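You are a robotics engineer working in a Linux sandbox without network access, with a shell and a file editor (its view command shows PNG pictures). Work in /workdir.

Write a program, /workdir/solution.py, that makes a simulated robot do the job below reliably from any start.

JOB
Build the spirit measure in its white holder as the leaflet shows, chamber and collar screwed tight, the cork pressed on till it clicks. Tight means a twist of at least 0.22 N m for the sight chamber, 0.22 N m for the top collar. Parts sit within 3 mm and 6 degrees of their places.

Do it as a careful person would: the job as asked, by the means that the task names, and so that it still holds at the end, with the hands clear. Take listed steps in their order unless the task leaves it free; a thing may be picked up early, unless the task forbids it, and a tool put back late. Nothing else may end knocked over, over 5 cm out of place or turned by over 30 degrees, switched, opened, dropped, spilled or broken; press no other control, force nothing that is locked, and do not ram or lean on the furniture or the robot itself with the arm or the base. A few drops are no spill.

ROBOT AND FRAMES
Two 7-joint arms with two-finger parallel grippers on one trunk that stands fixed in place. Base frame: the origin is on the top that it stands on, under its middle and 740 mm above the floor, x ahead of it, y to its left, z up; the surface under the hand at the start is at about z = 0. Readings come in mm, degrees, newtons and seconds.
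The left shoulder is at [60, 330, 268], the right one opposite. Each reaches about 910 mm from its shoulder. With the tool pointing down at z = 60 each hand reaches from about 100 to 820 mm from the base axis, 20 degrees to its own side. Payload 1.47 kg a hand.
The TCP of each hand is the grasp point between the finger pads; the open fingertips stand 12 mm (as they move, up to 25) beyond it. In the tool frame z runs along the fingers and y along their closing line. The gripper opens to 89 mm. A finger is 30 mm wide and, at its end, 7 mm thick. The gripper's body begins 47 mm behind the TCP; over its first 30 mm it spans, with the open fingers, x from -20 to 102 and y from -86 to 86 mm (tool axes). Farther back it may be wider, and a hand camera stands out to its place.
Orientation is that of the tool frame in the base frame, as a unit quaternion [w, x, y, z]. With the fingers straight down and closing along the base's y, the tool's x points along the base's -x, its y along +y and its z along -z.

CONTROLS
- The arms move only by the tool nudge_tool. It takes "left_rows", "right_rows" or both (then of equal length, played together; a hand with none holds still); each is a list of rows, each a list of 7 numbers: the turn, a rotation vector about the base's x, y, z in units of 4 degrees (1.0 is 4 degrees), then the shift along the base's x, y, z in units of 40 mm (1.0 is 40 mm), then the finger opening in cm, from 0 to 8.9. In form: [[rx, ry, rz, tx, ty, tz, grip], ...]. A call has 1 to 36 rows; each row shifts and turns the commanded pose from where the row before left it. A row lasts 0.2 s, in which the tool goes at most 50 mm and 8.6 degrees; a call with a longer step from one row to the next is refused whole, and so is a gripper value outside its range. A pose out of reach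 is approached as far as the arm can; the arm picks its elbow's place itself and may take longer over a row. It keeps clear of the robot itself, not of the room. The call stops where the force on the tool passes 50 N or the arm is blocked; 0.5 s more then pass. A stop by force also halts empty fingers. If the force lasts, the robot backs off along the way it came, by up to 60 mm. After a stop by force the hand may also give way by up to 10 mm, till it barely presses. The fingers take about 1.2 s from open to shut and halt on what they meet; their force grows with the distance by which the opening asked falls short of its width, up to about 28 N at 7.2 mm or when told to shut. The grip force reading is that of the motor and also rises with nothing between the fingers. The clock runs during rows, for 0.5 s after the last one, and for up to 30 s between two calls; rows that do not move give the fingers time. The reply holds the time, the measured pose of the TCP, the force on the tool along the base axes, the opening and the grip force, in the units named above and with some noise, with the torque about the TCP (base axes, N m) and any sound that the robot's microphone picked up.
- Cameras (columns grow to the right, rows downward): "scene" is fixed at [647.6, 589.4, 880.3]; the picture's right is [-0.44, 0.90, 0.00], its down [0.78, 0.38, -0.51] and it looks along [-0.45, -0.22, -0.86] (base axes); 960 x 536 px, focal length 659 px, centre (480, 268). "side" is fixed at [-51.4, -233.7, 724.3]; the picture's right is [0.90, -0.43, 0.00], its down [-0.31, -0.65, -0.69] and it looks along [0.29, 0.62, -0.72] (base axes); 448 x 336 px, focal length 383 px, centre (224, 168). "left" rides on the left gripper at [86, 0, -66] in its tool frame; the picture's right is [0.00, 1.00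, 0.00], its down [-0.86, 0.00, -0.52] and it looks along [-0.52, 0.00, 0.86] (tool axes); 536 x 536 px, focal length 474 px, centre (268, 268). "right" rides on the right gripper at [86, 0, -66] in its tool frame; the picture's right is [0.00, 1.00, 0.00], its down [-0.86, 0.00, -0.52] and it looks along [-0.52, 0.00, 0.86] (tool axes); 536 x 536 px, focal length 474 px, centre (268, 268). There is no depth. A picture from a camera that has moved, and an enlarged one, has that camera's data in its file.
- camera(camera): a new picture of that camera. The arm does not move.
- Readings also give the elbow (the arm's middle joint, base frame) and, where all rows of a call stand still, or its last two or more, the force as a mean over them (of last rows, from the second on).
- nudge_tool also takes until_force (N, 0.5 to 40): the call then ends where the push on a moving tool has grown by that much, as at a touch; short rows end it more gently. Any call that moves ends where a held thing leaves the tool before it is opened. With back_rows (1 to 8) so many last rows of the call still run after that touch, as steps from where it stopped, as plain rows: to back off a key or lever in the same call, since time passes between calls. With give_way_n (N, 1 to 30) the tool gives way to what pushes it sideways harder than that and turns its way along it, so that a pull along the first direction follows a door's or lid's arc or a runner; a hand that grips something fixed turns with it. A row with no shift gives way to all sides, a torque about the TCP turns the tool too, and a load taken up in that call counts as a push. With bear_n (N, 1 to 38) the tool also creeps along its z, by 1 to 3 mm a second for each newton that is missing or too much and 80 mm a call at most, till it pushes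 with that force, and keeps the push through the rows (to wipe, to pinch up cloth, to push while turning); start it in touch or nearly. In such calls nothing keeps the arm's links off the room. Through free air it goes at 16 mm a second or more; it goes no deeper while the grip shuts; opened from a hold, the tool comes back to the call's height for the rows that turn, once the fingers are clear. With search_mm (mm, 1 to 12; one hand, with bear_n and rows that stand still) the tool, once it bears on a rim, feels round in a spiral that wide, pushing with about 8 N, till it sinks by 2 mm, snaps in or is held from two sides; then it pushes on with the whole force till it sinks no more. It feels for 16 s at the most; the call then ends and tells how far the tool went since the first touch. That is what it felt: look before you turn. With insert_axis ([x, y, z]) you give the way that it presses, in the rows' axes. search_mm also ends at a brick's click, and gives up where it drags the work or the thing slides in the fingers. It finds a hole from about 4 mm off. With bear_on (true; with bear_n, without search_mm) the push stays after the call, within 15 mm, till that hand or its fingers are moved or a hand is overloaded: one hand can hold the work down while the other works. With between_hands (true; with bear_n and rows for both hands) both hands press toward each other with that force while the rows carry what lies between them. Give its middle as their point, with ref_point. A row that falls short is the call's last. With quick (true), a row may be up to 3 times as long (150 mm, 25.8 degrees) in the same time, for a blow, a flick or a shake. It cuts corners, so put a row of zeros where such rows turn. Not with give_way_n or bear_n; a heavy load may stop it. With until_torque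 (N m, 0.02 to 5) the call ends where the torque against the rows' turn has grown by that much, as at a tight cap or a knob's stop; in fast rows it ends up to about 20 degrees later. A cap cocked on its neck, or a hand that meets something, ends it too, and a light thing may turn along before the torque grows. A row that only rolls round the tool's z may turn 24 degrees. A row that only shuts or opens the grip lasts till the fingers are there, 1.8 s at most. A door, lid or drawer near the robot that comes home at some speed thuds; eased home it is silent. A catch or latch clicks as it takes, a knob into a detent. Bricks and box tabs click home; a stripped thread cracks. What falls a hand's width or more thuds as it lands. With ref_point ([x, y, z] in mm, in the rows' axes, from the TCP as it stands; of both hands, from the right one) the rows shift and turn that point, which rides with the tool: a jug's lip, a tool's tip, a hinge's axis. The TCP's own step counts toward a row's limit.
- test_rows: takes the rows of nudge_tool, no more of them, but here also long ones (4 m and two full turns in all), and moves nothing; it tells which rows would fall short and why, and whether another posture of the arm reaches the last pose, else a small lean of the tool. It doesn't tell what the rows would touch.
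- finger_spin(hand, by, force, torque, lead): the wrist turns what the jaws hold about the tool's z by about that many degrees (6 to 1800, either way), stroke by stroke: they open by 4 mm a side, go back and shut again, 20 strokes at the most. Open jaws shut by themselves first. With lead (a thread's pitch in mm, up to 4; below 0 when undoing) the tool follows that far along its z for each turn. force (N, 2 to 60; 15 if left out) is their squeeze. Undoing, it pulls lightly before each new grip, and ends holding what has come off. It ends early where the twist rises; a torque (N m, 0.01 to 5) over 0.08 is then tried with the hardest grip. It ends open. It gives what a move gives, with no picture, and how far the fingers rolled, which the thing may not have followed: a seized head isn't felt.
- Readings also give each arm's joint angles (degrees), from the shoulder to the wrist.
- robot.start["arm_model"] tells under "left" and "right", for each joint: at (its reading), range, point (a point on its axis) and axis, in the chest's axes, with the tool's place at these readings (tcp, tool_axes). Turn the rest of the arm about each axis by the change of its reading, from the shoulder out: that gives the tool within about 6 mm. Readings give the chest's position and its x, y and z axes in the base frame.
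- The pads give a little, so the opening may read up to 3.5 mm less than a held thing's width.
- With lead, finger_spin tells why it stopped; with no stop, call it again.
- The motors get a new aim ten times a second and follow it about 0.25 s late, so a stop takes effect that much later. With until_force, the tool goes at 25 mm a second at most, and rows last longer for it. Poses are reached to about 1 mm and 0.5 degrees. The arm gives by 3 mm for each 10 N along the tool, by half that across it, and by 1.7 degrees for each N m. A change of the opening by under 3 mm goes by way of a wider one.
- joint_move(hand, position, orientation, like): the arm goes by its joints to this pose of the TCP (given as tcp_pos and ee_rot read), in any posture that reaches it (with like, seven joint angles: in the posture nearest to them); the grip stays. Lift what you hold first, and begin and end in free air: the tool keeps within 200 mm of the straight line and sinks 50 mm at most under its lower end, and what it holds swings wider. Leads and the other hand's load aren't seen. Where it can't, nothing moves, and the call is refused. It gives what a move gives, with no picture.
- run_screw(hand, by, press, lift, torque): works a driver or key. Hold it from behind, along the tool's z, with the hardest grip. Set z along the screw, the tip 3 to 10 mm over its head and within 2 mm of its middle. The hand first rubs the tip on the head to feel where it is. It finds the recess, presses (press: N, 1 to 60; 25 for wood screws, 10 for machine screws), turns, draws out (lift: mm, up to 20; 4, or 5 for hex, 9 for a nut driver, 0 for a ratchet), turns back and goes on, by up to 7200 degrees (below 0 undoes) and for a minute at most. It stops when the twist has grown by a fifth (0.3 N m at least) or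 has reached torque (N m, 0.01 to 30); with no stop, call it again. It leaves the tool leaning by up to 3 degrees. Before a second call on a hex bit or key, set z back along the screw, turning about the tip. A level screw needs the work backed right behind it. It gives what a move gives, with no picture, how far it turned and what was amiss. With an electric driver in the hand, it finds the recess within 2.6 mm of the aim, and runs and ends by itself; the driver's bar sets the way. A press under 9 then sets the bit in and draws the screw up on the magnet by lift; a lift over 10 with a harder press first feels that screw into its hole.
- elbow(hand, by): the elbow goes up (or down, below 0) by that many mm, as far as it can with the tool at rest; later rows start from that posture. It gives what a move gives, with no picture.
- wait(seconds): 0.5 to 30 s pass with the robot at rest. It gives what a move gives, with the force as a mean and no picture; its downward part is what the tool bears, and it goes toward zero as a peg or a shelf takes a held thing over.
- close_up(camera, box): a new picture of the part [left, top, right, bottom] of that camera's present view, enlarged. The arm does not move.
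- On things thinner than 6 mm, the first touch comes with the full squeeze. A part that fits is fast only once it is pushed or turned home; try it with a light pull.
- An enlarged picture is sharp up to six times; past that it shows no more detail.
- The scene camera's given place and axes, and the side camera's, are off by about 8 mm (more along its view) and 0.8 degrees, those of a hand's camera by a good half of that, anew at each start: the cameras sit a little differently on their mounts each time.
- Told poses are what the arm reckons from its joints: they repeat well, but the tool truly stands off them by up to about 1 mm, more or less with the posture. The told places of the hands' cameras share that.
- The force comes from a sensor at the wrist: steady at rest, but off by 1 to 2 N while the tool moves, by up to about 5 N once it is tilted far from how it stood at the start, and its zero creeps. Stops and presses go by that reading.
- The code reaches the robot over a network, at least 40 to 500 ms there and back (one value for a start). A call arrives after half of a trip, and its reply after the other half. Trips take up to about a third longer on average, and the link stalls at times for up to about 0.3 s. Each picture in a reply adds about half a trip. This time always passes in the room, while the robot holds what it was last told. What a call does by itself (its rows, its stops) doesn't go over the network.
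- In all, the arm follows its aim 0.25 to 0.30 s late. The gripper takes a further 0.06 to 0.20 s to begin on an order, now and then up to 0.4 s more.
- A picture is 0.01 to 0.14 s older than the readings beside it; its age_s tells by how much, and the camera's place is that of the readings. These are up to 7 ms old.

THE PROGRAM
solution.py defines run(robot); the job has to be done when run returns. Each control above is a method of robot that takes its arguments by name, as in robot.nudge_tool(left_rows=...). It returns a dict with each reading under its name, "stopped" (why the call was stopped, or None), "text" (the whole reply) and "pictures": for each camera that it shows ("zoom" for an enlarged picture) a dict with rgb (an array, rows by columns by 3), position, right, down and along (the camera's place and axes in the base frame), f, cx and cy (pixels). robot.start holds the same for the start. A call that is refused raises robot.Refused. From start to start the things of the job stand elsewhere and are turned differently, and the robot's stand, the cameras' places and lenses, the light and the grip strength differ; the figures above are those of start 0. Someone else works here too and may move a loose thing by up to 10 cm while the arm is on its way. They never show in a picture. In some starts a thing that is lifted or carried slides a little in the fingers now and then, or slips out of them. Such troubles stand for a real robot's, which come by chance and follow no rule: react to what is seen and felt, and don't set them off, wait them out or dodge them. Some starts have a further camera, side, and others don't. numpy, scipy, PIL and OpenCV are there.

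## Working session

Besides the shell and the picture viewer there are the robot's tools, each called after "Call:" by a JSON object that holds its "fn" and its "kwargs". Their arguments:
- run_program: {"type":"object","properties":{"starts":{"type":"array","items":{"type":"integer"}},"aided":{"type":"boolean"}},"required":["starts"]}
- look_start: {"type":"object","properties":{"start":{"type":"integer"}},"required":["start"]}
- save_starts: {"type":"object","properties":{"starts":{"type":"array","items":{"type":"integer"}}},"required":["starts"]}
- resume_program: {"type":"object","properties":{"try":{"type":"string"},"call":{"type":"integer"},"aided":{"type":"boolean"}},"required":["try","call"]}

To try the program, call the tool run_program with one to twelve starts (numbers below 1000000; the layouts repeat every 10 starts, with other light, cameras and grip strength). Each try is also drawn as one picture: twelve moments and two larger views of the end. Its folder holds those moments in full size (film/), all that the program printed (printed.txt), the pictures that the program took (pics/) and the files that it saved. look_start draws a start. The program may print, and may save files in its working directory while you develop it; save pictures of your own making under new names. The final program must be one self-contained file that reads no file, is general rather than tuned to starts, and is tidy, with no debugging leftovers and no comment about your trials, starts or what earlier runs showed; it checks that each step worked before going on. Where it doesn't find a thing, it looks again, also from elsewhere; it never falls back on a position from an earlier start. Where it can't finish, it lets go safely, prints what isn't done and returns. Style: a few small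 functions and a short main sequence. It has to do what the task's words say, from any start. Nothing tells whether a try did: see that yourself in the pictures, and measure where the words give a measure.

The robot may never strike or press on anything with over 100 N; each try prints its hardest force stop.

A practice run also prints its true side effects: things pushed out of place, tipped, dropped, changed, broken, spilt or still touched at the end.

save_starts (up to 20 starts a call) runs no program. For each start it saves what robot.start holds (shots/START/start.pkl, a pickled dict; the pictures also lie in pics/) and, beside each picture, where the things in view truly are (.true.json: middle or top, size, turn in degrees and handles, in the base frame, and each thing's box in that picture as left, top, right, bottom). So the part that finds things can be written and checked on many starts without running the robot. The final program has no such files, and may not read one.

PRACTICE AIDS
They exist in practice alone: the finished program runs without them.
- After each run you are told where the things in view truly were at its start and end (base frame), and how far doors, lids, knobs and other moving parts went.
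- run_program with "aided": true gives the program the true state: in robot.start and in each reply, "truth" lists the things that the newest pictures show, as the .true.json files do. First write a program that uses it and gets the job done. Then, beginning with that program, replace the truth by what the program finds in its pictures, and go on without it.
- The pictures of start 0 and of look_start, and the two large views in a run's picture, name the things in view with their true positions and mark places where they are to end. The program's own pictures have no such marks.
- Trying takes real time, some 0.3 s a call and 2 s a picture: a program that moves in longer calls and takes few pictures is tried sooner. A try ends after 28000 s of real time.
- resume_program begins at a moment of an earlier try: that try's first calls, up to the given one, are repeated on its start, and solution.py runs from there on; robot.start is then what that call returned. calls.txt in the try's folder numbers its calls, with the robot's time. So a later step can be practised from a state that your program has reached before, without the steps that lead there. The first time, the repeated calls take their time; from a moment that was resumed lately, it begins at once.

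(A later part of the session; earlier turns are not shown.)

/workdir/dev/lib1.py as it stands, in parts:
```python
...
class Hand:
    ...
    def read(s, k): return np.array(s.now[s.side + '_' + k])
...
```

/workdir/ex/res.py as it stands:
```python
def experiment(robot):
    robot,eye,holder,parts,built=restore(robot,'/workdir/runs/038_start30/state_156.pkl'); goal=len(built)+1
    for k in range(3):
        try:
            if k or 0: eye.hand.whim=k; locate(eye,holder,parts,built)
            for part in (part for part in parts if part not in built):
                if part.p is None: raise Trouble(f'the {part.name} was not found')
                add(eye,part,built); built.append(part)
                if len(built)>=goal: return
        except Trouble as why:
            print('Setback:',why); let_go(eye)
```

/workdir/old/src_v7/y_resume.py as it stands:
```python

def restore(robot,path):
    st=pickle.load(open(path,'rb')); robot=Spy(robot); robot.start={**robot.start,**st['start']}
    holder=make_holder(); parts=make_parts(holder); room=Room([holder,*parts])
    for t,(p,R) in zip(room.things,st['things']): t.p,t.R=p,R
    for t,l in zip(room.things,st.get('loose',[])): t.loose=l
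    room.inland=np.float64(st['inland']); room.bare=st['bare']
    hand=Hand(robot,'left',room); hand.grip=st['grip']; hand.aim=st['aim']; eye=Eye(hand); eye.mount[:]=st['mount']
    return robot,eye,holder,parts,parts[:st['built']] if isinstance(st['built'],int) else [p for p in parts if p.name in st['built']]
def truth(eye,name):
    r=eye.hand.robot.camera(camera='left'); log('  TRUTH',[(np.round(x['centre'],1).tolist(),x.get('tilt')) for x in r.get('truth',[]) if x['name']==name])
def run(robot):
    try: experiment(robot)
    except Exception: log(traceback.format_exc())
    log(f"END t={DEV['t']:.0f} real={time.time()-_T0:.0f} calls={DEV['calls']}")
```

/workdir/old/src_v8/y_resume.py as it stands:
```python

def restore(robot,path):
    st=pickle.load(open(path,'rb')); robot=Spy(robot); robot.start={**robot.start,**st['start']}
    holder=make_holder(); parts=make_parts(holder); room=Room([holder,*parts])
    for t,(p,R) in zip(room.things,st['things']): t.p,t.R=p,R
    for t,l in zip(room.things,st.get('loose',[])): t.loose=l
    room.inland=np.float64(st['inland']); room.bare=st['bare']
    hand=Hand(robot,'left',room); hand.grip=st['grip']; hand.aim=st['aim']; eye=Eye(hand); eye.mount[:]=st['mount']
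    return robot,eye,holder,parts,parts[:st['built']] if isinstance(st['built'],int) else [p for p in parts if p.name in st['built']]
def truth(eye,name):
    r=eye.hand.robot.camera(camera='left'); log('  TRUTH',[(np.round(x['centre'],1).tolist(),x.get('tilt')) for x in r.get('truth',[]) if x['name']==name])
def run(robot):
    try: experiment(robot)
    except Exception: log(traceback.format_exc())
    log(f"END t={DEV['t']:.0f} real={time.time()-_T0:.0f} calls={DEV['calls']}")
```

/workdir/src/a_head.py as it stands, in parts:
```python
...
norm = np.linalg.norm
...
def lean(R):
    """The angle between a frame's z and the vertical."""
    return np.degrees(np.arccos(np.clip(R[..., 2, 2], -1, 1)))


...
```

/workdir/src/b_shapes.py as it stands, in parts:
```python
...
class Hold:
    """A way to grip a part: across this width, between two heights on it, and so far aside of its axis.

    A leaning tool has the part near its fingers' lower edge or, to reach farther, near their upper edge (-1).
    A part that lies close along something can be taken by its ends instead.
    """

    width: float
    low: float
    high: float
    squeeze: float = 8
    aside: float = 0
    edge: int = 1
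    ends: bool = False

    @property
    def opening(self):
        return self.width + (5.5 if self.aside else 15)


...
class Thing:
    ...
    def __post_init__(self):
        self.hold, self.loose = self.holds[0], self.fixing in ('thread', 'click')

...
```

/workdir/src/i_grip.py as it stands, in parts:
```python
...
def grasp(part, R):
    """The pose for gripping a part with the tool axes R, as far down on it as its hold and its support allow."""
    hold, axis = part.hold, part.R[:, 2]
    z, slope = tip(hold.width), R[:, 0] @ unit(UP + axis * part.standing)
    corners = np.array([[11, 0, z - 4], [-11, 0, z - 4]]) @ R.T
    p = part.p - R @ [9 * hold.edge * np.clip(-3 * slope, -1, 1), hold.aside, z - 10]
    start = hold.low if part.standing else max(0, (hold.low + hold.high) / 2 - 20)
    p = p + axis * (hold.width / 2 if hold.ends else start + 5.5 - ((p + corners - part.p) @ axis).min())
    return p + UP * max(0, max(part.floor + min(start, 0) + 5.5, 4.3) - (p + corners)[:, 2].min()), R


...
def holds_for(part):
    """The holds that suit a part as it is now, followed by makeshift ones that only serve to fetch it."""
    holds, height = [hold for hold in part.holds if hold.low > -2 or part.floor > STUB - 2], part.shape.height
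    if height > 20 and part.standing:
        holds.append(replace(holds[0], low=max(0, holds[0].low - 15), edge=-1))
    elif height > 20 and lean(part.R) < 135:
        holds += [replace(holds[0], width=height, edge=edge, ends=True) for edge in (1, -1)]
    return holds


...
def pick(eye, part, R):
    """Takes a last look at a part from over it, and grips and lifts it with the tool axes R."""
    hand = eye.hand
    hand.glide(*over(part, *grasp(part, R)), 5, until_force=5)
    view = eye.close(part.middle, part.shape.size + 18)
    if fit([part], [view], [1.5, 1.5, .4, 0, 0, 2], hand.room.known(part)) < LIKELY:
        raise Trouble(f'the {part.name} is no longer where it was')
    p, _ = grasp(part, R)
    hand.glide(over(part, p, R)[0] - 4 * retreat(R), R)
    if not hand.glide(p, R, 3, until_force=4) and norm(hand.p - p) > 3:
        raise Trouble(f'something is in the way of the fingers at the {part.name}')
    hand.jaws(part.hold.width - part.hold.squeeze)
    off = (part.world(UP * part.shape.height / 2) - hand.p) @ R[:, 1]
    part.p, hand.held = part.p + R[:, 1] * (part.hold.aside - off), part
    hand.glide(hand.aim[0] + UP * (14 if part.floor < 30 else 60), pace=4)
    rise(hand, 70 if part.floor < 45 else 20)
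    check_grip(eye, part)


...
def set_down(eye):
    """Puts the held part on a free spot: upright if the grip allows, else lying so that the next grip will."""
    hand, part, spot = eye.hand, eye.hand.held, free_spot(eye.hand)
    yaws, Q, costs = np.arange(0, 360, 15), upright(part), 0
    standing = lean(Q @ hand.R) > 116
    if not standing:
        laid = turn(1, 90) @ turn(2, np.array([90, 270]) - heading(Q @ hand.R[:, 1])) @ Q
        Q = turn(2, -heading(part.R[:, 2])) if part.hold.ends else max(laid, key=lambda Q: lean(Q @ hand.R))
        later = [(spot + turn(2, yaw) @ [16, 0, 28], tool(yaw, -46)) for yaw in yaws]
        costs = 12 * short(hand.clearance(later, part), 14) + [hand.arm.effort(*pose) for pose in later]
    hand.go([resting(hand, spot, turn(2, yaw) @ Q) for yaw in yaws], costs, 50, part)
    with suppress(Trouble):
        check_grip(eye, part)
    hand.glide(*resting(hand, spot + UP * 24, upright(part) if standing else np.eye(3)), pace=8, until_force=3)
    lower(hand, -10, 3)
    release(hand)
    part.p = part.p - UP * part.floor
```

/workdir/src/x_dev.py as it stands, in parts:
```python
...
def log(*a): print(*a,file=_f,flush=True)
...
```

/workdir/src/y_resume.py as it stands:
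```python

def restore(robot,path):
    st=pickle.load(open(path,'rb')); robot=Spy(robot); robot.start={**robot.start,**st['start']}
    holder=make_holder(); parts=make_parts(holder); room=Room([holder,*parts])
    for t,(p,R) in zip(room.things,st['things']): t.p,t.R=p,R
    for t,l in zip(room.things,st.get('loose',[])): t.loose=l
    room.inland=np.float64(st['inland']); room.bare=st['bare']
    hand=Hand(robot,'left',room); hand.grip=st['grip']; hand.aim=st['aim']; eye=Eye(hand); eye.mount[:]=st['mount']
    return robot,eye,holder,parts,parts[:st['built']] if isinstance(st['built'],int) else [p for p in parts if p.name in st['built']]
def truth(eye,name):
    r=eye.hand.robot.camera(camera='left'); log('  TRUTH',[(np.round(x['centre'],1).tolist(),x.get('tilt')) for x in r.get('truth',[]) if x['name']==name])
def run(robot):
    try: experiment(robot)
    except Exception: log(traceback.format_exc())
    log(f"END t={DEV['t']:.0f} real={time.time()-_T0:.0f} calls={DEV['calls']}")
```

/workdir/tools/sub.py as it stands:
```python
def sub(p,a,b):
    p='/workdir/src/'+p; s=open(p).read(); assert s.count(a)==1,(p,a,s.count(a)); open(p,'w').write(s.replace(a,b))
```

Call:
{"fn": "run_program", "kwargs": {"starts": [212,213,215,216,217,219], "aided": true}}

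```text
start 212: the program ran to its end; ended at 2344 s after 1216 calls; force stops 0; side effects: none; picture: runs/057_start212/film.png
truly, at the start (base frame, mm): valve body middle [369.0, 421.0, 30.0], turned 53.0 degrees; valve spring middle [417.0, 565.0, 13.0], turned 12.0 degrees; plunger middle [209.0, 464.0, 25.0], turned 100.0 degrees; chamber seal middle [235.0, 632.0, 21.0], turned -1.0 degrees; chamber seal middle [234.0, 552.0, 21.0], turned -1.0 degrees; size ring middle [151.0, 455.0, 6.0], turned 135.0 degrees; sight chamber middle [395.0, 173.0, 34.0], turned 94.0 degrees; top collar middle [252.0, 317.0, 27.0], turned 144.0 degrees; bottle cork middle [232.0, 257.0, 13.0], turned -166.0 degrees; shaker leaflet middle [559.0, -180.0, 133.0], turned -90.0 degrees; shaker mat middle [255.0, 35.0, 3.0], turned -90.0 degrees; measure leaflet middle [572.0, 340.0, 133.0], turned -87.0 degrees; linen organiser middle [152.0, 910.0, 18.0], turned -180.0 degrees; small shaker middle [250.0, -153.0, 68.0], turned -90.0 degrees; drying board middle [274.0, 591.0, 16.0], turned -91.0 degrees; divider middle [380.0, 745.0, 34.0], turned 180.0 degrees
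truly, at the end (base frame, mm): valve body middle [312.0, 400.0, 36.0], turned -90.0 degrees; valve spring middle [305.0, 400.0, 65.0], turned 57.0 degrees; plunger middle [247.0, 419.0, 9.0], turned 83.0 degrees; chamber seal middle [235.0, 632.0, 21.0], turned -1.0 degrees; chamber seal middle [234.0, 552.0, 21.0], turned -1.0 degrees; size ring middle [115.0, 575.0, 6.0], turned -150.0 degrees; sight chamber middle [395.0, 173.0, 34.0], turned 94.0 degrees; top collar middle [376.0, 273.0, 27.0], turned 99.0 degrees; bottle cork middle [232.0, 257.0, 13.0], turned -166.0 degrees; drying board middle [274.0, 591.0, 16.0], turned -91.0 degrees; measure leaflet middle [572.0, 340.0, 133.0], turned -87.0 degrees; divider middle [380.0, 745.0, 34.0], turned 180.0 degrees; divider rest middle [380.0, 745.0, 10.0], turned 180.0 degrees; grip block middle [335.0, -380.0, 61.0], turned -90.0 degrees; mixing ball middle [335.0, -458.0, 26.0], turned 0.0 degrees; shaker mat middle [255.0, 35.0, 3.0], turned -90.0 degrees
Setback: INJECTED drop of plunger path 0.70
Setback: something is in the way of the fingers at the plunger
Setback: something is in the way of the fingers at the plunger
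Setback: something is in the way of the fingers at the plunger
Setback: something is in the way of the fingers at the plunger
Setback: something is in the way of the fingers at the plunger
Setback: something is in the way of the fingers at the plunger
Setback: something is in the way of the fingers at the plunger
Setback: something is in the way of the fingers at the plunger
Setback: something is in the way of the fingers at the plunger
Setback: something is in the way of the fingers at the plunger
Setback: something is in the way of the fingers at the plunger
Setback: something is in the way of the fingers at the plunger
Setback: something is in the way of the fingers at the plunger
Setback: something is in the way of the fingers at the plunger
Setback: something is in the way of the fingers at the plunger
Setback: something is in the way of the fingers at the plunger
Setback: something is in the way of the fingers at the plunger
Setback: something is in the way of the fingers at the plunger
Setback: something is in the way of the fingers at the plunger
Not done: plunger, lower seal, sight chamber, upper seal, top collar, size ring, cork
t=2344 real=2524 calls=1216

start 213: the program ran to its end; ended at 3046 s after 1297 calls; force stops 0; side effects: none; picture: runs/057_start213/film.png
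truly, at the start (base frame, mm): valve body middle [371.0, 240.0, 30.0], turned -103.0 degrees; valve spring middle [232.0, 281.0, 13.0], turned 61.0 degrees; plunger middle [366.0, 477.0, 25.0], turned 156.0 degrees; chamber seal middle [222.0, 433.0, 21.0], turned 1.0 degrees; chamber seal middle [224.0, 353.0, 21.0], turned 1.0 degrees; size ring middle [159.0, 109.0, 6.0], turned -174.0 degrees; sight chamber middle [176.0, -11.0, 34.0], turned -133.0 degrees; top collar middle [37.0, 179.0, 27.0], turned -21.0 degrees; bottle cork middle [223.0, 229.0, 13.0], turned -46.0 degrees; measure leaflet middle [578.0, 154.0, 133.0], turned -96.0 degrees; divider middle [380.0, 545.0, 34.0], turned 180.0 degrees; divider rest middle [380.0, 545.0, 10.0], turned 180.0 degrees; drying board middle [263.0, 393.0, 16.0], turned -89.0 degrees; straw cup middle [513.0, 550.0, 35.0], turned 0.0 degrees; shaker mat middle [255.0, -165.0, 3.0], turned -90.0 degrees
truly, at the end (base frame, mm): valve body middle [312.0, 199.0, 36.0], turned -90.0 degrees; valve spring middle [351.0, 354.0, 17.0], turned 180.0 degrees; plunger middle [366.0, 477.0, 25.0], turned 156.0 degrees; chamber seal middle [237.0, 438.0, 21.0], turned 7.0 degrees; chamber seal middle [246.0, 359.0, 21.0], turned 7.0 degrees; size ring middle [159.0, 109.0, 6.0], turned -174.0 degrees; sight chamber middle [176.0, -11.0, 34.0], turned -133.0 degrees; top collar middle [37.0, 179.0, 27.0], turned -21.0 degrees; bottle cork middle [223.0, 229.0, 13.0], turned -46.0 degrees; drying board middle [281.0, 403.0, 16.0], turned -83.0 degrees; divider middle [380.0, 545.0, 34.0], turned 180.0 degrees; divider rest middle [380.0, 545.0, 10.0], turned 180.0 degrees; straw cup middle [513.0, 550.0, 35.0], turned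 0.0 degrees; measure leaflet middle [578.0, 154.0, 133.0], turned -96.0 degrees; grip block middle [335.0, -580.0, 61.0], turned -90.0 degrees; neck seal middle [335.0, -502.0, 9.0], turned 0.0 degrees
Setback: INJECTED drop of spring path 0.71
Setback: something is in the way of the fingers at the spring
Setback: something is in the way of the fingers at the spring
Setback: something is in the way of the fingers at the spring
Setback: something is in the way of the fingers at the spring
Setback: something is in the way of the fingers at the spring
Setback: something is in the way of the fingers at the spring
Setback: something is in the way of the fingers at the spring
Setback: something is in the way of the fingers at the spring
Setback: something is in the way of the fingers at the spring
Setback: something is in the way of the fingers at the spring
Setback: something is in the way of the fingers at the spring
Setback: something is in the way of the fingers at the spring
Setback: something is in the way of the fingers at the spring
Setback: something is in the way of the fingers at the spring
Setback: something is in the way of the fingers at the spring
Setback: something is in the way of the fingers at the spring
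Setback: something is in the way of the fingers at the spring
Setback: something is in the way of the fingers at the spring
Setback: something is in the way of the fingers at the spring
Not done: spring, plunger, lower seal, sight chamber, upper seal, top collar, size ring, cork
t=3046 real=3376 calls=1297

start 215: the program ran to its end; ended at 1509 s after 714 calls; force stops 0; side effects: none; picture: runs/057_start215/film.png
truly, at the start (base frame, mm): valve body middle [137.0, 519.0, 30.0], turned -98.0 degrees; valve spring middle [363.0, 798.0, 13.0], turned 42.0 degrees; plunger middle [356.0, 554.0, 25.0], turned -173.0 degrees; chamber seal middle [182.0, 737.0, 21.0], turned 1.0 degrees; chamber seal middle [183.0, 658.0, 21.0], turned 1.0 degrees; size ring middle [55.0, 780.0, 6.0], turned 16.0 degrees; sight chamber middle [341.0, 468.0, 34.0], turned -158.0 degrees; top collar middle [17.0, 547.0, 27.0], turned -166.0 degrees; bottle cork middle [344.0, 303.0, 13.0], turned -99.0 degrees; shaker leaflet middle [509.0, -30.0, 133.0], turned -90.0 degrees; drying board middle [222.0, 698.0, 16.0], turned -89.0 degrees; small shaker middle [200.0, -3.0, 68.0], turned -90.0 degrees; neck seal middle [285.0, -152.0, 9.0], turned 0.0 degrees; grip block middle [285.0, -230.0, 61.0], turned -90.0 degrees; shaker mat middle [205.0, 185.0, 3.0], turned -90.0 degrees; divider middle [330.0, 895.0, 34.0], turned 180.0 degrees
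truly, at the end (base frame, mm): valve body middle [262.0, 550.0, 36.0], turned -89.0 degrees; chamber seal middle [255.0, 550.0, 105.0], turned -91.0 degrees; chamber seal middle [255.0, 550.0, 49.0], turned 47.0 degrees; size ring middle [256.0, 551.0, 134.0], turned 61.0 degrees; sight chamber middle [255.0, 550.0, 86.0], turned -140.0 degrees; top collar middle [255.0, 550.0, 135.0], turned 171.0 degrees; bottle cork middle [255.0, 550.0, 153.0], turned -54.0 degrees; drying board middle [222.0, 698.0, 16.0], turned -89.0 degrees; measure leaflet middle [510.0, 439.0, 133.0], turned -84.0 degrees; mixing ball middle [285.0, -308.0, 26.0], turned 0.0 degrees; divider middle [330.0, 895.0, 34.0], turned 180.0 degrees; divider rest middle [330.0, 895.0, 10.0], turned 180.0 degrees; grip block middle [285.0, -230.0, 61.0], turned -90.0 degrees
Setback: INJECTED drop of spring path 0.69
Setback: INJECTED drop of plunger path 0.45
Setback: INJECTED drop of sight chamber path 0.43
Setback: INJECTED drop of upper seal path 0.51
t=1509 real=1840 calls=714

start 216: the program ran to its end; ended at 2485 s after 1511 calls; force stops 0; side effects: none; picture: runs/057_start216/film.png
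truly, at the start (base frame, mm): valve body middle [247.0, 273.0, 30.0], turned -141.0 degrees; valve spring middle [328.0, 352.0, 19.0], turned -17.0 degrees; plunger middle [252.0, 406.0, 25.0], turned -168.0 degrees; chamber seal middle [144.0, 579.0, 21.0], turned 24.0 degrees; chamber seal middle [176.0, 506.0, 21.0], turned 24.0 degrees; size ring middle [176.0, 383.0, 6.0], turned 47.0 degrees; sight chamber middle [395.0, 276.0, 34.0], turned 160.0 degrees; top collar middle [405.0, 395.0, 27.0], turned 37.0 degrees; bottle cork middle [352.0, 169.0, 13.0], turned -128.0 degrees; linen organiser middle [152.0, 910.0, 18.0], turned -180.0 degrees; drying board middle [197.0, 558.0, 16.0], turned -66.0 degrees; shaker mat middle [255.0, 35.0, 3.0], turned -90.0 degrees; small shaker middle [250.0, -153.0, 68.0], turned -90.0 degrees; shaker leaflet middle [559.0, -180.0, 133.0], turned -90.0 degrees; divider middle [380.0, 745.0, 34.0], turned 180.0 degrees; divider rest middle [380.0, 745.0, 10.0], turned 180.0 degrees
truly, at the end (base frame, mm): valve body middle [312.0, 400.0, 36.0], turned -89.0 degrees; valve spring middle [304.0, 400.0, 65.0], turned -1.0 degrees; plunger middle [303.0, 400.0, 83.0], turned 177.0 degrees; chamber seal middle [305.0, 400.0, 49.0], turned -35.0 degrees; chamber seal middle [135.0, 346.0, 3.0], turned 121.0 degrees; size ring middle [370.0, 266.0, 6.0], turned -28.0 degrees; sight chamber middle [305.0, 400.0, 86.0], turned -61.0 degrees; top collar middle [405.0, 395.0, 27.0], turned 37.0 degrees; bottle cork middle [350.0, 168.0, 13.0], turned -130.0 degrees; drying board middle [197.0, 558.0, 16.0], turned -66.0 degrees; shaker mat middle [255.0, 35.0, 3.0], turned -90.0 degrees; grip block middle [335.0, -380.0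, 61.0], turned -90.0 degrees; mixing ball middle [335.0, -458.0, 26.0], turned 0.0 degrees; measure leaflet middle [578.0, 396.0, 133.0], turned -92.0 degrees; shaker tray middle [285.0, -380.0, 7.0], turned -90.0 degrees; neck seal middle [335.0, -302.0, 9.0], turned 0.0 degrees
Setback: INJECTED drop of sight chamber path 0.59
Setback: INJECTED drop of upper seal path 0.72
Setback: the upper seal cannot be reached
Setback: the upper seal cannot be reached
Setback: the upper seal cannot be reached
Setback: the upper seal cannot be reached
Setback: the upper seal cannot be reached
Setback: the upper seal cannot be reached
Setback: the upper seal cannot be reached
Setback: the upper seal cannot be reached
Setback: the upper seal cannot be reached
Setback: the upper seal cannot be reached
Setback: the upper seal cannot be reached
Setback: the upper seal cannot be reached
Setback: the upper seal cannot be reached
Setback: the upper seal cannot be reached
Setback: the upper seal cannot be reached
Setback: the upper seal cannot be reached
Setback: the upper seal cannot be reached
Setback: the upper seal cannot be reached
Not done: upper seal, top collar, size ring, cork
t=2485 real=2741 calls=1511

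start 217: the program ran to its end; ended at 1599 s after 727 calls; force stops 0; side effects: none; picture: runs/057_start217/film.png
truly, at the start (base frame, mm): valve body middle [233.0, 292.0, 30.0], turned 52.0 degrees; valve spring middle [240.0, 416.0, 7.0], turned -90.0 degrees; plunger middle [141.0, 580.0, 25.0], turned -48.0 degrees; chamber seal middle [256.0, 618.0, 21.0], turned -4.0 degrees; chamber seal middle [251.0, 538.0, 21.0], turned -4.0 degrees; size ring middle [381.0, 249.0, 6.0], turned -134.0 degrees; sight chamber middle [430.0, 426.0, 34.0], turned -102.0 degrees; top collar middle [415.0, 336.0, 27.0], turned 47.0 degrees; bottle cork middle [180.0, 213.0, 13.0], turned 12.0 degrees; linen organiser middle [152.0, 910.0, 18.0], turned -180.0 degrees; shaker leaflet middle [559.0, -180.0, 133.0], turned -90.0 degrees; shaker mat middle [255.0, 35.0, 3.0], turned -90.0 degrees; small shaker middle [250.0, -153.0, 68.0], turned -90.0 degrees; drying board middle [293.0, 576.0, 16.0], turned -94.0 degrees; divider middle [380.0, 745.0, 34.0], turned 180.0 degrees; divider rest middle [380.0, 745.0, 10.0], turned 180.0 degrees
truly, at the end (base frame, mm): valve body middle [311.0, 400.0, 36.0], turned -89.0 degrees; valve spring middle [305.0, 400.0, 65.0], turned -124.0 degrees; plunger middle [306.0, 400.0, 83.0], turned -120.0 degrees; chamber seal middle [305.0, 400.0, 49.0], turned -94.0 degrees; chamber seal middle [305.0, 400.0, 105.0], turned -19.0 degrees; size ring middle [305.0, 400.0, 134.0], turned -83.0 degrees; sight chamber middle [305.0, 400.0, 86.0], turned -71.0 degrees; top collar middle [305.0, 400.0, 135.0], turned 87.0 degrees; bottle cork middle [305.0, 400.0, 153.0], turned 71.0 degrees; drying board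 middle [295.0, 573.0, 16.0], turned -94.0 degrees; measure leaflet middle [599.0, 396.0, 133.0], turned -89.0 degrees; grip block middle [335.0, -380.0, 61.0], turned -90.0 degrees; mixing ball middle [335.0, -458.0, 26.0], turned 0.0 degrees; divider middle [380.0, 745.0, 34.0], turned 180.0 degrees; shaker tray middle [285.0, -380.0, 7.0], turned -90.0 degrees; divider rest middle [380.0, 745.0, 10.0], turned 180.0 degrees
Setback: INJECTED drop of valve body board
Setback: the arm was stopped: stopped (left hand): the held thing left the tool; the commanded pose is now the measured one
Setback: INJECTED drop of lower seal board
Setback: INJECTED drop of sight chamber path 0.59
Setback: INJECTED drop of size ring path 0.83
t=1599 real=1818 calls=727

start 219: the program ran to its end; ended at 1642 s after 820 calls; force stops 0; side effects: none; picture: runs/057_start219/film.png
truly, at the start (base frame, mm): valve body middle [158.0, 483.0, 30.0], turned 83.0 degrees; valve spring middle [340.0, 266.0, 13.0], turned -83.0 degrees; plunger middle [374.0, 675.0, 25.0], turned 167.0 degrees; chamber seal middle [262.0, 585.0, 21.0], turned 13.0 degrees; chamber seal middle [281.0, 507.0, 21.0], turned 13.0 degrees; size ring middle [322.0, 204.0, 6.0], turned 96.0 degrees; sight chamber middle [434.0, 415.0, 34.0], turned 73.0 degrees; top collar middle [233.0, 225.0, 27.0], turned 135.0 degrees; bottle cork middle [428.0, 323.0, 13.0], turned 81.0 degrees; measure leaflet middle [589.0, 321.0, 133.0], turned -94.0 degrees; shaker mat middle [255.0, 35.0, 3.0], turned -90.0 degrees; linen organiser middle [152.0, 910.0, 18.0], turned -180.0 degrees; shaker leaflet middle [559.0, -180.0, 133.0], turned -90.0 degrees; small shaker middle [250.0, -153.0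, 68.0], turned -90.0 degrees; divider middle [380.0, 745.0, 34.0], turned 180.0 degrees; drying board middle [310.0, 555.0, 16.0], turned -77.0 degrees
truly, at the end (base frame, mm): valve body middle [312.0, 400.0, 36.0], turned -89.0 degrees; valve spring middle [305.0, 400.0, 65.0], turned 161.0 degrees; plunger middle [305.0, 399.0, 83.0], turned 174.0 degrees; chamber seal middle [305.0, 400.0, 105.0], turned 34.0 degrees; chamber seal middle [306.0, 400.0, 49.0], turned 141.0 degrees; size ring middle [305.0, 400.0, 134.0], turned -99.0 degrees; sight chamber middle [305.0, 400.0, 86.0], turned 105.0 degrees; top collar middle [305.0, 400.0, 135.0], turned -179.0 degrees; bottle cork middle [305.0, 400.0, 153.0], turned -38.0 degrees; drying board middle [310.0, 555.0, 16.0], turned -77.0 degrees; measure leaflet middle [589.0, 321.0, 133.0], turned -94.0 degrees; grip block middle [335.0, -380.0, 61.0], turned -90.0 degrees; mixing ball middle [335.0, -458.0, 26.0], turned 0.0 degrees; shaker tray middle [285.0, -380.0, 7.0], turned -90.0 degrees; divider middle [380.0, 745.0, 34.0], turned 180.0 degrees; divider rest middle [380.0, 745.0, 10.0], turned 180.0 degrees
Setback: INJECTED drop of spring path 0.26
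Setback: the arm was stopped: stopped (left hand): the held thing left the tool; the commanded pose is now the measured one
Setback: the plunger is no longer where it was
Setback: INJECTED drop of lower seal path 0.78
Setback: INJECTED drop of upper seal path 0.19
Setback: INJECTED drop of size ring path 0.19
t=1642 real=1989 calls=820
```

```bash
cd /workdir; for r in 212 213; do echo == $r; grep -a -B4 "TROUBLE in pick: something" runs/057_start$r/log.txt | grep -a -E "FIT pick|nudge 4" | cut -c1-175 | head -24; done; python3 - <<'E'
import cv2,re,numpy as np
ims=[]
for r in (212,213):
    L=open(f'/workdir/runs/057_start{r}/log.txt',errors='ignore').read()
    vs=re.findall(r'FIT pick (?:plunger|spring) v(\d+)',L)[-19:]
    v=int(vs[0]); 
    for k in (v-2,v-1,v,int(vs[3])): ims.append(cv2.resize(cv2.imread(f'/workdir/runs/057_start{r}/v{k:03d}.jpg'),(400,400)))
cv2.imwrite('/tmp/a.png',np.vstack([np.hstack(ims[:4]),np.hstack(ims[4:])]))
E
```

```text
== 212
  FIT pick plunger v49 m=0.58 p=[271.1 416.2  10.6] d=[-0.2  0.4  0.4] lean=92.2 yaw=-7 ERR=[-0.7  0.2  0.6] tilt=92
    #250 482s nudge 4 p=[254.8 419.   33. ] lean=11 yaw=-7 gap=32.9 g=0.3 F=[-0.4 -0.4  1.3]  stopped in row 5 (left hand): the force on the tool changed by as much as was ask
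  FIT pick plunger v56 m=0.57 p=[271.1 416.2  10.6] d=[0.2 0.3 0.4] lean=92.1 yaw=-8 ERR=[-0.7  0.2  0.6] tilt=92
    #304 592s nudge 4 p=[253.4 418.5  33.2] lean=11 yaw=-6 gap=33.2 g=0.2 F=[ 0.  -0.2  1.3]  stopped in row 5 (left hand): the force on the tool changed by as much as was ask
  FIT pick plunger v63 m=0.59 p=[271.  416.1  10.5] d=[-0.3  0.3  0.3] lean=92.2 yaw=-8 ERR=[-0.8  0.1  0.5] tilt=92
    #358 701s nudge 4 p=[254.  418.6  32.8] lean=11 yaw=-7 gap=32.9 g=0.5 F=[-0.2 -0.2  1.7]  stopped in row 5 (left hand): the force on the tool changed by as much as was ask
  FIT pick plunger v70 m=0.58 p=[271.1 416.1  10.4] d=[-0.1 -0.1  0.4] lean=91.8 yaw=-8 ERR=[-0.7  0.2  0.6] tilt=92
    #412 804s nudge 4 p=[253.9 418.2  32.9] lean=11 yaw=-7 gap=32.9 g=0.0 F=[-0.5 -0.1  1.4]  stopped in row 5 (left hand): the force on the tool changed by as much as was ask
  FIT pick plunger v77 m=0.60 p=[271.1 416.3  10.5] d=[-0.3  0.3  0.5] lean=91.7 yaw=-8 ERR=[-0.7  0.2  0.7] tilt=92
    #466 907s nudge 4 p=[253.8 419.1  33.2] lean=12 yaw=-7 gap=32.9 g=0.1 F=[-0.3  0.3  1.4]  stopped in row 5 (left hand): the force on the tool changed by as much as was ask
  FIT pick plunger v84 m=0.63 p=[270.9 416.1  10.2] d=[-0.5  0.1  0.4] lean=91.6 yaw=-8 ERR=[-0.9  0.1  0.5] tilt=92
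    #518 1004s nudge 4 p=[254.  418.3  33.1] lean=11 yaw=-7 gap=33.2 g=0.7 F=[-0.3  0.5  1.9]  stopped in row 5 (left hand): the force on the tool changed by as much as was as
  FIT pick plunger v91 m=0.63 p=[271.  416.1  10.3] d=[-0.4  0.1  0.6] lean=91.2 yaw=-9 ERR=[-0.9  0.1  0.7] tilt=92
    #570 1103s nudge 4 p=[254.  419.   33.1] lean=12 yaw=-7 gap=32.5 g=0.0 F=[-0.4  0.3  1.5]  stopped in row 5 (left hand): the force on the tool changed by as much as was as
  FIT pick plunger v98 m=0.55 p=[271.  416.2  10.7] d=[-0.6  0.2  0.4] lean=92.3 yaw=-8 ERR=[-0.8  0.1  0.7] tilt=92
    #624 1207s nudge 4 p=[254.7 418.1  32.9] lean=11 yaw=-7 gap=33.6 g=0.1 F=[-0.4  0.3  1.8]  stopped in row 5 (left hand): the force on the tool changed by as much as was as
  FIT pick plunger v105 m=0.56 p=[271.1 416.   10.6] d=[-0.2  0.3  0.4] lean=92.3 yaw=-8 ERR=[-0.7  0.   0.6] tilt=92
    #678 1311s nudge 4 p=[254.  418.6  32.8] lean=11 yaw=-7 gap=32.9 g=0.1 F=[-0.5  0.   2. ]  stopped in row 5 (left hand): the force on the tool changed by as much as was as
  FIT pick plunger v112 m=0.59 p=[270.8 416.1  10.5] d=[-0.3  0.2  0.4] lean=92.1 yaw=-8 ERR=[-1.   0.1  0.6] tilt=92
    #732 1415s nudge 4 p=[254.8 418.4  33.2] lean=11 yaw=-7 gap=32.9 g=0.2 F=[0.1 0.3 1.6]  stopped in row 5 (left hand): the force on the tool changed by as much as was asked
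  FIT pick plunger v119 m=0.61 p=[271.  416.2  10.5] d=[-0.2  0.1  0.5] lean=91.9 yaw=-9 ERR=[-0.8  0.2  0.6] tilt=92
    #786 1520s nudge 4 p=[253.3 419.5  33. ] lean=11 yaw=-6 gap=33.2 g=0.5 F=[-0.1  0.4  1.5]  stopped in row 5 (left hand): the force on the tool changed by as much as was as
  FIT pick plunger v126 m=0.61 p=[270.8 416.2  10.3] d=[-0.3  0.1  0.4] lean=91.7 yaw=-9 ERR=[-1.   0.1  0.6] tilt=92
    #841 1624s nudge 4 p=[253.5 418.8  33. ] lean=11 yaw=-7 gap=33.2 g=0.1 F=[ 0.2 -0.2  2. ]  stopped in row 5 (left hand): the force on the tool changed by as much as was as
== 213
  FIT pick spring v41 m=0.63 p=[326.8 324.7  18.1] d=[0.1 1.2 0.6] lean=89.3 yaw=173 ERR=[0.1 0.7 1.3] tilt=90
    #192 470s nudge 4 p=[330.8 355.3  60.2] lean=31 yaw=-95 gap=30.0 g=0.2 F=[-0.4  0.9  5.4]  stopped in row 2 (left hand): the force on the tool changed by as much as was as
  FIT pick spring v50 m=0.65 p=[327.  325.   18.2] d=[-0.1  1.3  0.7] lean=89.6 yaw=174 ERR=[-0.7  0.9  1.3] tilt=90
    #250 606s nudge 4 p=[329.9 355.7  59.9] lean=31 yaw=-96 gap=30.9 g=0.6 F=[-0.9  0.8  6.5]  stopped in row 2 (left hand): the force on the tool changed by as much as was as
  FIT pick spring v59 m=0.64 p=[327.1 324.9  18.2] d=[-0.4  1.1  0.7] lean=89.5 yaw=173 ERR=[-0.6  0.9  1.3] tilt=90
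    #306 740s nudge 4 p=[330.1 355.3  59.8] lean=32 yaw=-96 gap=30.9 g=1.2 F=[-1.1  0.1  7.2]  stopped in row 2 (left hand): the force on the tool changed by as much as was as
  FIT pick spring v68 m=0.69 p=[327.8 325.2  18.3] d=[-0.3  1.   0.9] lean=89.8 yaw=174 ERR=[-0.9  1.2  1.3] tilt=90
    #364 873s nudge 4 p=[331.1 356.5  60. ] lean=32 yaw=-95 gap=30.3 g=0.7 F=[-1.  -0.7  8.4]  stopped in row 2 (left hand): the force on the tool changed by as much as was as
  FIT pick spring v77 m=0.69 p=[328.1 325.2  18.4] d=[-0.6  1.   0.9] lean=89.9 yaw=174 ERR=[-0.6  1.1  1.4] tilt=90
    #423 1008s nudge 4 p=[331.4 356.3  59.1] lean=32 yaw=-96 gap=39.6 g=0.1 F=[0.4 0.6 1.1]  stopped in row 2 (left hand): the force on the tool changed by as much as was aske
  FIT pick spring v86 m=0.68 p=[328.3 326.4  18.2] d=[-0.3  1.3  0.8] lean=89.6 yaw=174 ERR=[-0.4  1.4  1.3] tilt=90
    #477 1132s nudge 4 p=[333.1 357.8  60.8] lean=32 yaw=-95 gap=30.0 g=0.1 F=[-0.1  0.8  5.8]  stopped in row 2 (left hand): the force on the tool changed by as much as was a
  FIT pick spring v97 m=0.63 p=[328.8 326.3  18.1] d=[0.1 1.1 0.6] lean=89.3 yaw=174 ERR=[-0.   1.3  1.3] tilt=90
    #539 1272s nudge 4 p=[333.  357.6  60.7] lean=31 yaw=-95 gap=30.0 g=0.2 F=[0.3 0.1 4.6]  stopped in row 2 (left hand): the force on the tool changed by as much as was aske
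  FIT pick spring v106 m=0.69 p=[328.7 326.4  18.2] d=[-0.6  0.9  0.7] lean=90.0 yaw=175 ERR=[-0.1  0.3  1.2] tilt=90
    #598 1406s nudge 4 p=[332.7 357.5  59. ] lean=32 yaw=-95 gap=35.7 g=0.0 F=[ 2.7 -1.2  4.3]  stopped in row 2 (left hand): the force on the tool changed by as much as was a
  FIT pick spring v115 m=0.63 p=[331.  327.8  18.3] d=[0.1 1.2 0.8] lean=89.4 yaw=174 ERR=[0.1 0.8 1.4] tilt=90
    #655 1537s nudge 4 p=[334.4 358.5  60.6] lean=32 yaw=-95 gap=30.0 g=0.8 F=[-0.1 -1.   7.5]  stopped in row 2 (left hand): the force on the tool changed by as much as was a
  FIT pick spring v124 m=0.60 p=[331.2 328.3  17.4] d=[ 1.8  1.2 -0.1] lean=90.1 yaw=175 ERR=[0.4 0.3 0.4] tilt=90
    #715 1673s nudge 4 p=[334.1 363.8  54.7] lean=46 yaw=86 gap=30.0 g=0.5 F=[-0.5  0.6  2.9]  stopped in row 2 (left hand): the force on the tool changed by as much as was as
  FIT pick spring v137 m=0.57 p=[335.3 330.2  17.7] d=[1.8 1.3 0.2] lean=89.6 yaw=175 ERR=[0.3 0.2 0.8] tilt=90
    #784 1837s nudge 4 p=[336.4 365.2  54.9] lean=46 yaw=86 gap=30.3 g=1.5 F=[-2.  -0.9  4.8]  stopped in row 2 (left hand): the force on the tool changed by as much as was as
  FIT pick spring v150 m=0.59 p=[338.  332.6  17.5] d=[1.9 1.4 0. ] lean=89.7 yaw=176 ERR=[-0.1  0.6  0.6] tilt=90
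    #857 2007s nudge 4 p=[340.6 367.3  55.1] lean=45 yaw=86 gap=30.9 g=1.0 F=[-0.5 -0.7  4.5]  stopped in row 2 (left hand): the force on the tool changed by as much as was as
```

View /tmp/a.png

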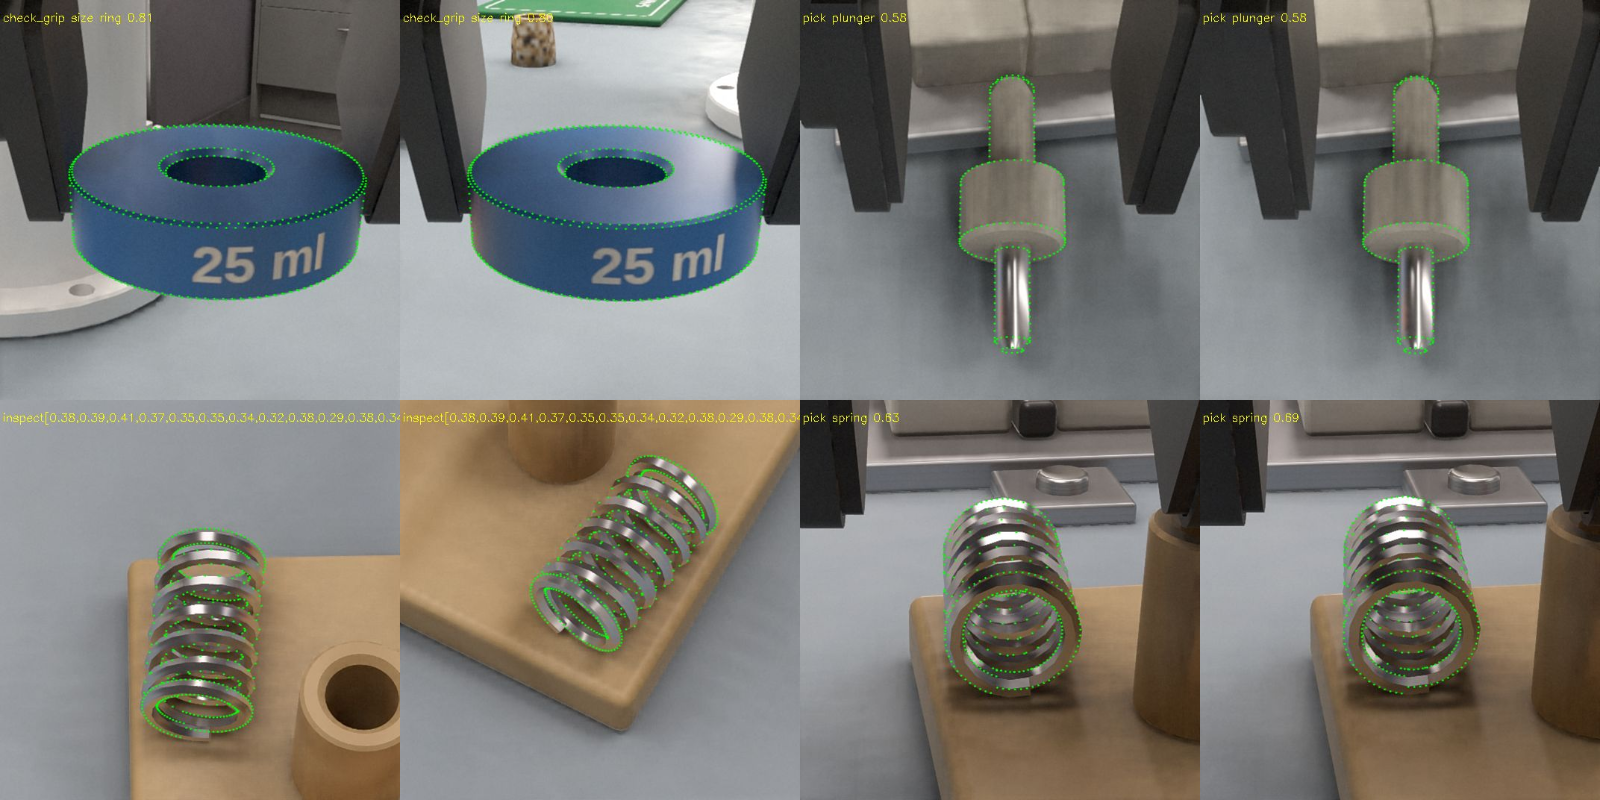

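```bash
cd /workdir; python3 - <<'E'
exec(open('/workdir/tools/sub.py').read())
sub('b_shapes.py',"""    A part that lies close along something can be taken by its ends instead.
""","""    On a part that lies close to something the fingers can slide along its axis, or take it by its ends instead.
""")
sub('b_shapes.py',"""    ends: bool = False
""","""    slide: float = 0
    ends: bool = False
""")
sub('b_shapes.py',"""        self.hold, self.loose = self.holds[0], self.fixing in ('thread', 'click')""",
"""        self.hold, self.snags, self.loose = self.holds[0], 0, self.fixing in ('thread', 'click')""")
sub('i_grip.py',"else max(0, (hold.low + hold.high) / 2 - 20)","else max(0, (hold.low + hold.high) / 2 - 20) + hold.slide")
sub('i_grip.py',"part.floor + min(start, 0) + 5.5","part.floor + min(hold.low, 0) + 5.5")
sub('i_grip.py','''    """The holds that suit a part as it is now, followed by makeshift ones that only serve to fetch it."""
''','''    """The holds that suit a part as it is, then makeshift ones that only fetch it; each snag puts the first last."""
''')
sub('i_grip.py',"""        holds += [replace(holds[0], width=height, edge=edge, ends=True) for edge in (1, -1)]
    return holds
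""","""        holds += [replace(holds[0], slide=slide) for slide in (12, -12)]
        holds += [replace(holds[0], width=height, edge=edge, ends=True) for edge in (1, -1)]
    return np.roll(holds, -part.snags)
""")
sub('i_grip.py',"""norm(hand.p - p) > 3:
        raise""","""norm(hand.p - p) > 3:
        part.snags += 1
        raise""")
sub('i_grip.py',"""    part.p, hand.held = part.p + R[:, 1] * (part.hold.aside - off), part
""","""    part.p, part.snags, hand.held = part.p + R[:, 1] * (part.hold.aside - off), 0, part
""")
sub('i_grip.py',"    standing = lean(Q @ hand.R) > 116\n","    standing = lean(Q @ hand.R) > 116 and part.hold.slide >= 0\n")
E
awk 'length>120' src/[a-j]*.py; grep -a -E "^ADD|^SET_DOWN|^PICK" runs/057_start212/log.txt | sed -n '5,16p'; grep -a -E "^ADD" runs/057_start213/log.txt | head -4
```

```text
ADD plunger call 133 t=284 real=450
PICK plunger call 136 t=290 real=455
ADD plunger call 193 t=388 real=582
PICK top collar call 198 t=404 real=590
SET_DOWN  call 206 t=417 real=599
PICK size ring call 222 t=440 real=616
SET_DOWN  call 230 t=451 real=625
PICK plunger call 246 t=475 real=646
ADD plunger call 294 t=567 real=750
PICK plunger call 300 t=585 real=760
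ADD plunger call 348 t=676 real=851
PICK plunger call 354 t=695 real=862
ADD valve body call 96 t=238 real=396
ADD spring call 119 t=287 real=441
ADD spring call 185 t=428 real=704
ADD spring call 242 t=588 real=861
```

```bash
cd /workdir; ls; wc -l src/*.py; cat tools/mkres.sh; cat tools/mk.sh
```

```text
__pycache__
an
dev
ex
old
pics
runs
shots
solution.py
src
start0
tools
   67 src/a_head.py
  186 src/b_shapes.py
  101 src/c_arm.py
   56 src/d_room.py
  129 src/e_hand.py
  157 src/f_eye.py
  159 src/g_find.py
  113 src/h_look.py
  180 src/i_grip.py
  251 src/j_build.py
   94 src/x_dev.py
   15 src/y_resume.py
 1508 total
#!/bin/bash
# mkres.sh run call nparts : resume build that adds the next nparts parts (with locate after a setback)
cat > /workdir/ex/res.py <<F
def experiment(robot):
    robot,eye,holder,parts,built=restore(robot,'/workdir/runs/$1/state_$2.pkl'); goal=len(built)+$3
    for k in range(${4:-3}):
        try:
            if k or ${5:-0}: eye.hand.whim=k; locate(eye,holder,parts,built)
            for part in (part for part in parts if part not in built):
                if part.p is None: raise Trouble(f'the {part.name} was not found')
                add(eye,part,built); built.append(part)
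                if len(built)>=goal: return
        except Trouble as why:
            print('Setback:',why); let_go(eye)
F
/workdir/tools/mk.sh src/y_resume.py ex/res.py
#!/bin/bash
# mk.sh [extra files]: development build; mk.sh final: the clean program
cd /workdir
if [ "$1" = final ]; then cat src/[a-j]_*.py > solution.py; else cat src/[a-j]_*.py src/x_dev.py "$@" > solution.py; fi
python3 -m py_compile solution.py && python3 -m pyflakes solution.py 2>/dev/null | head
```

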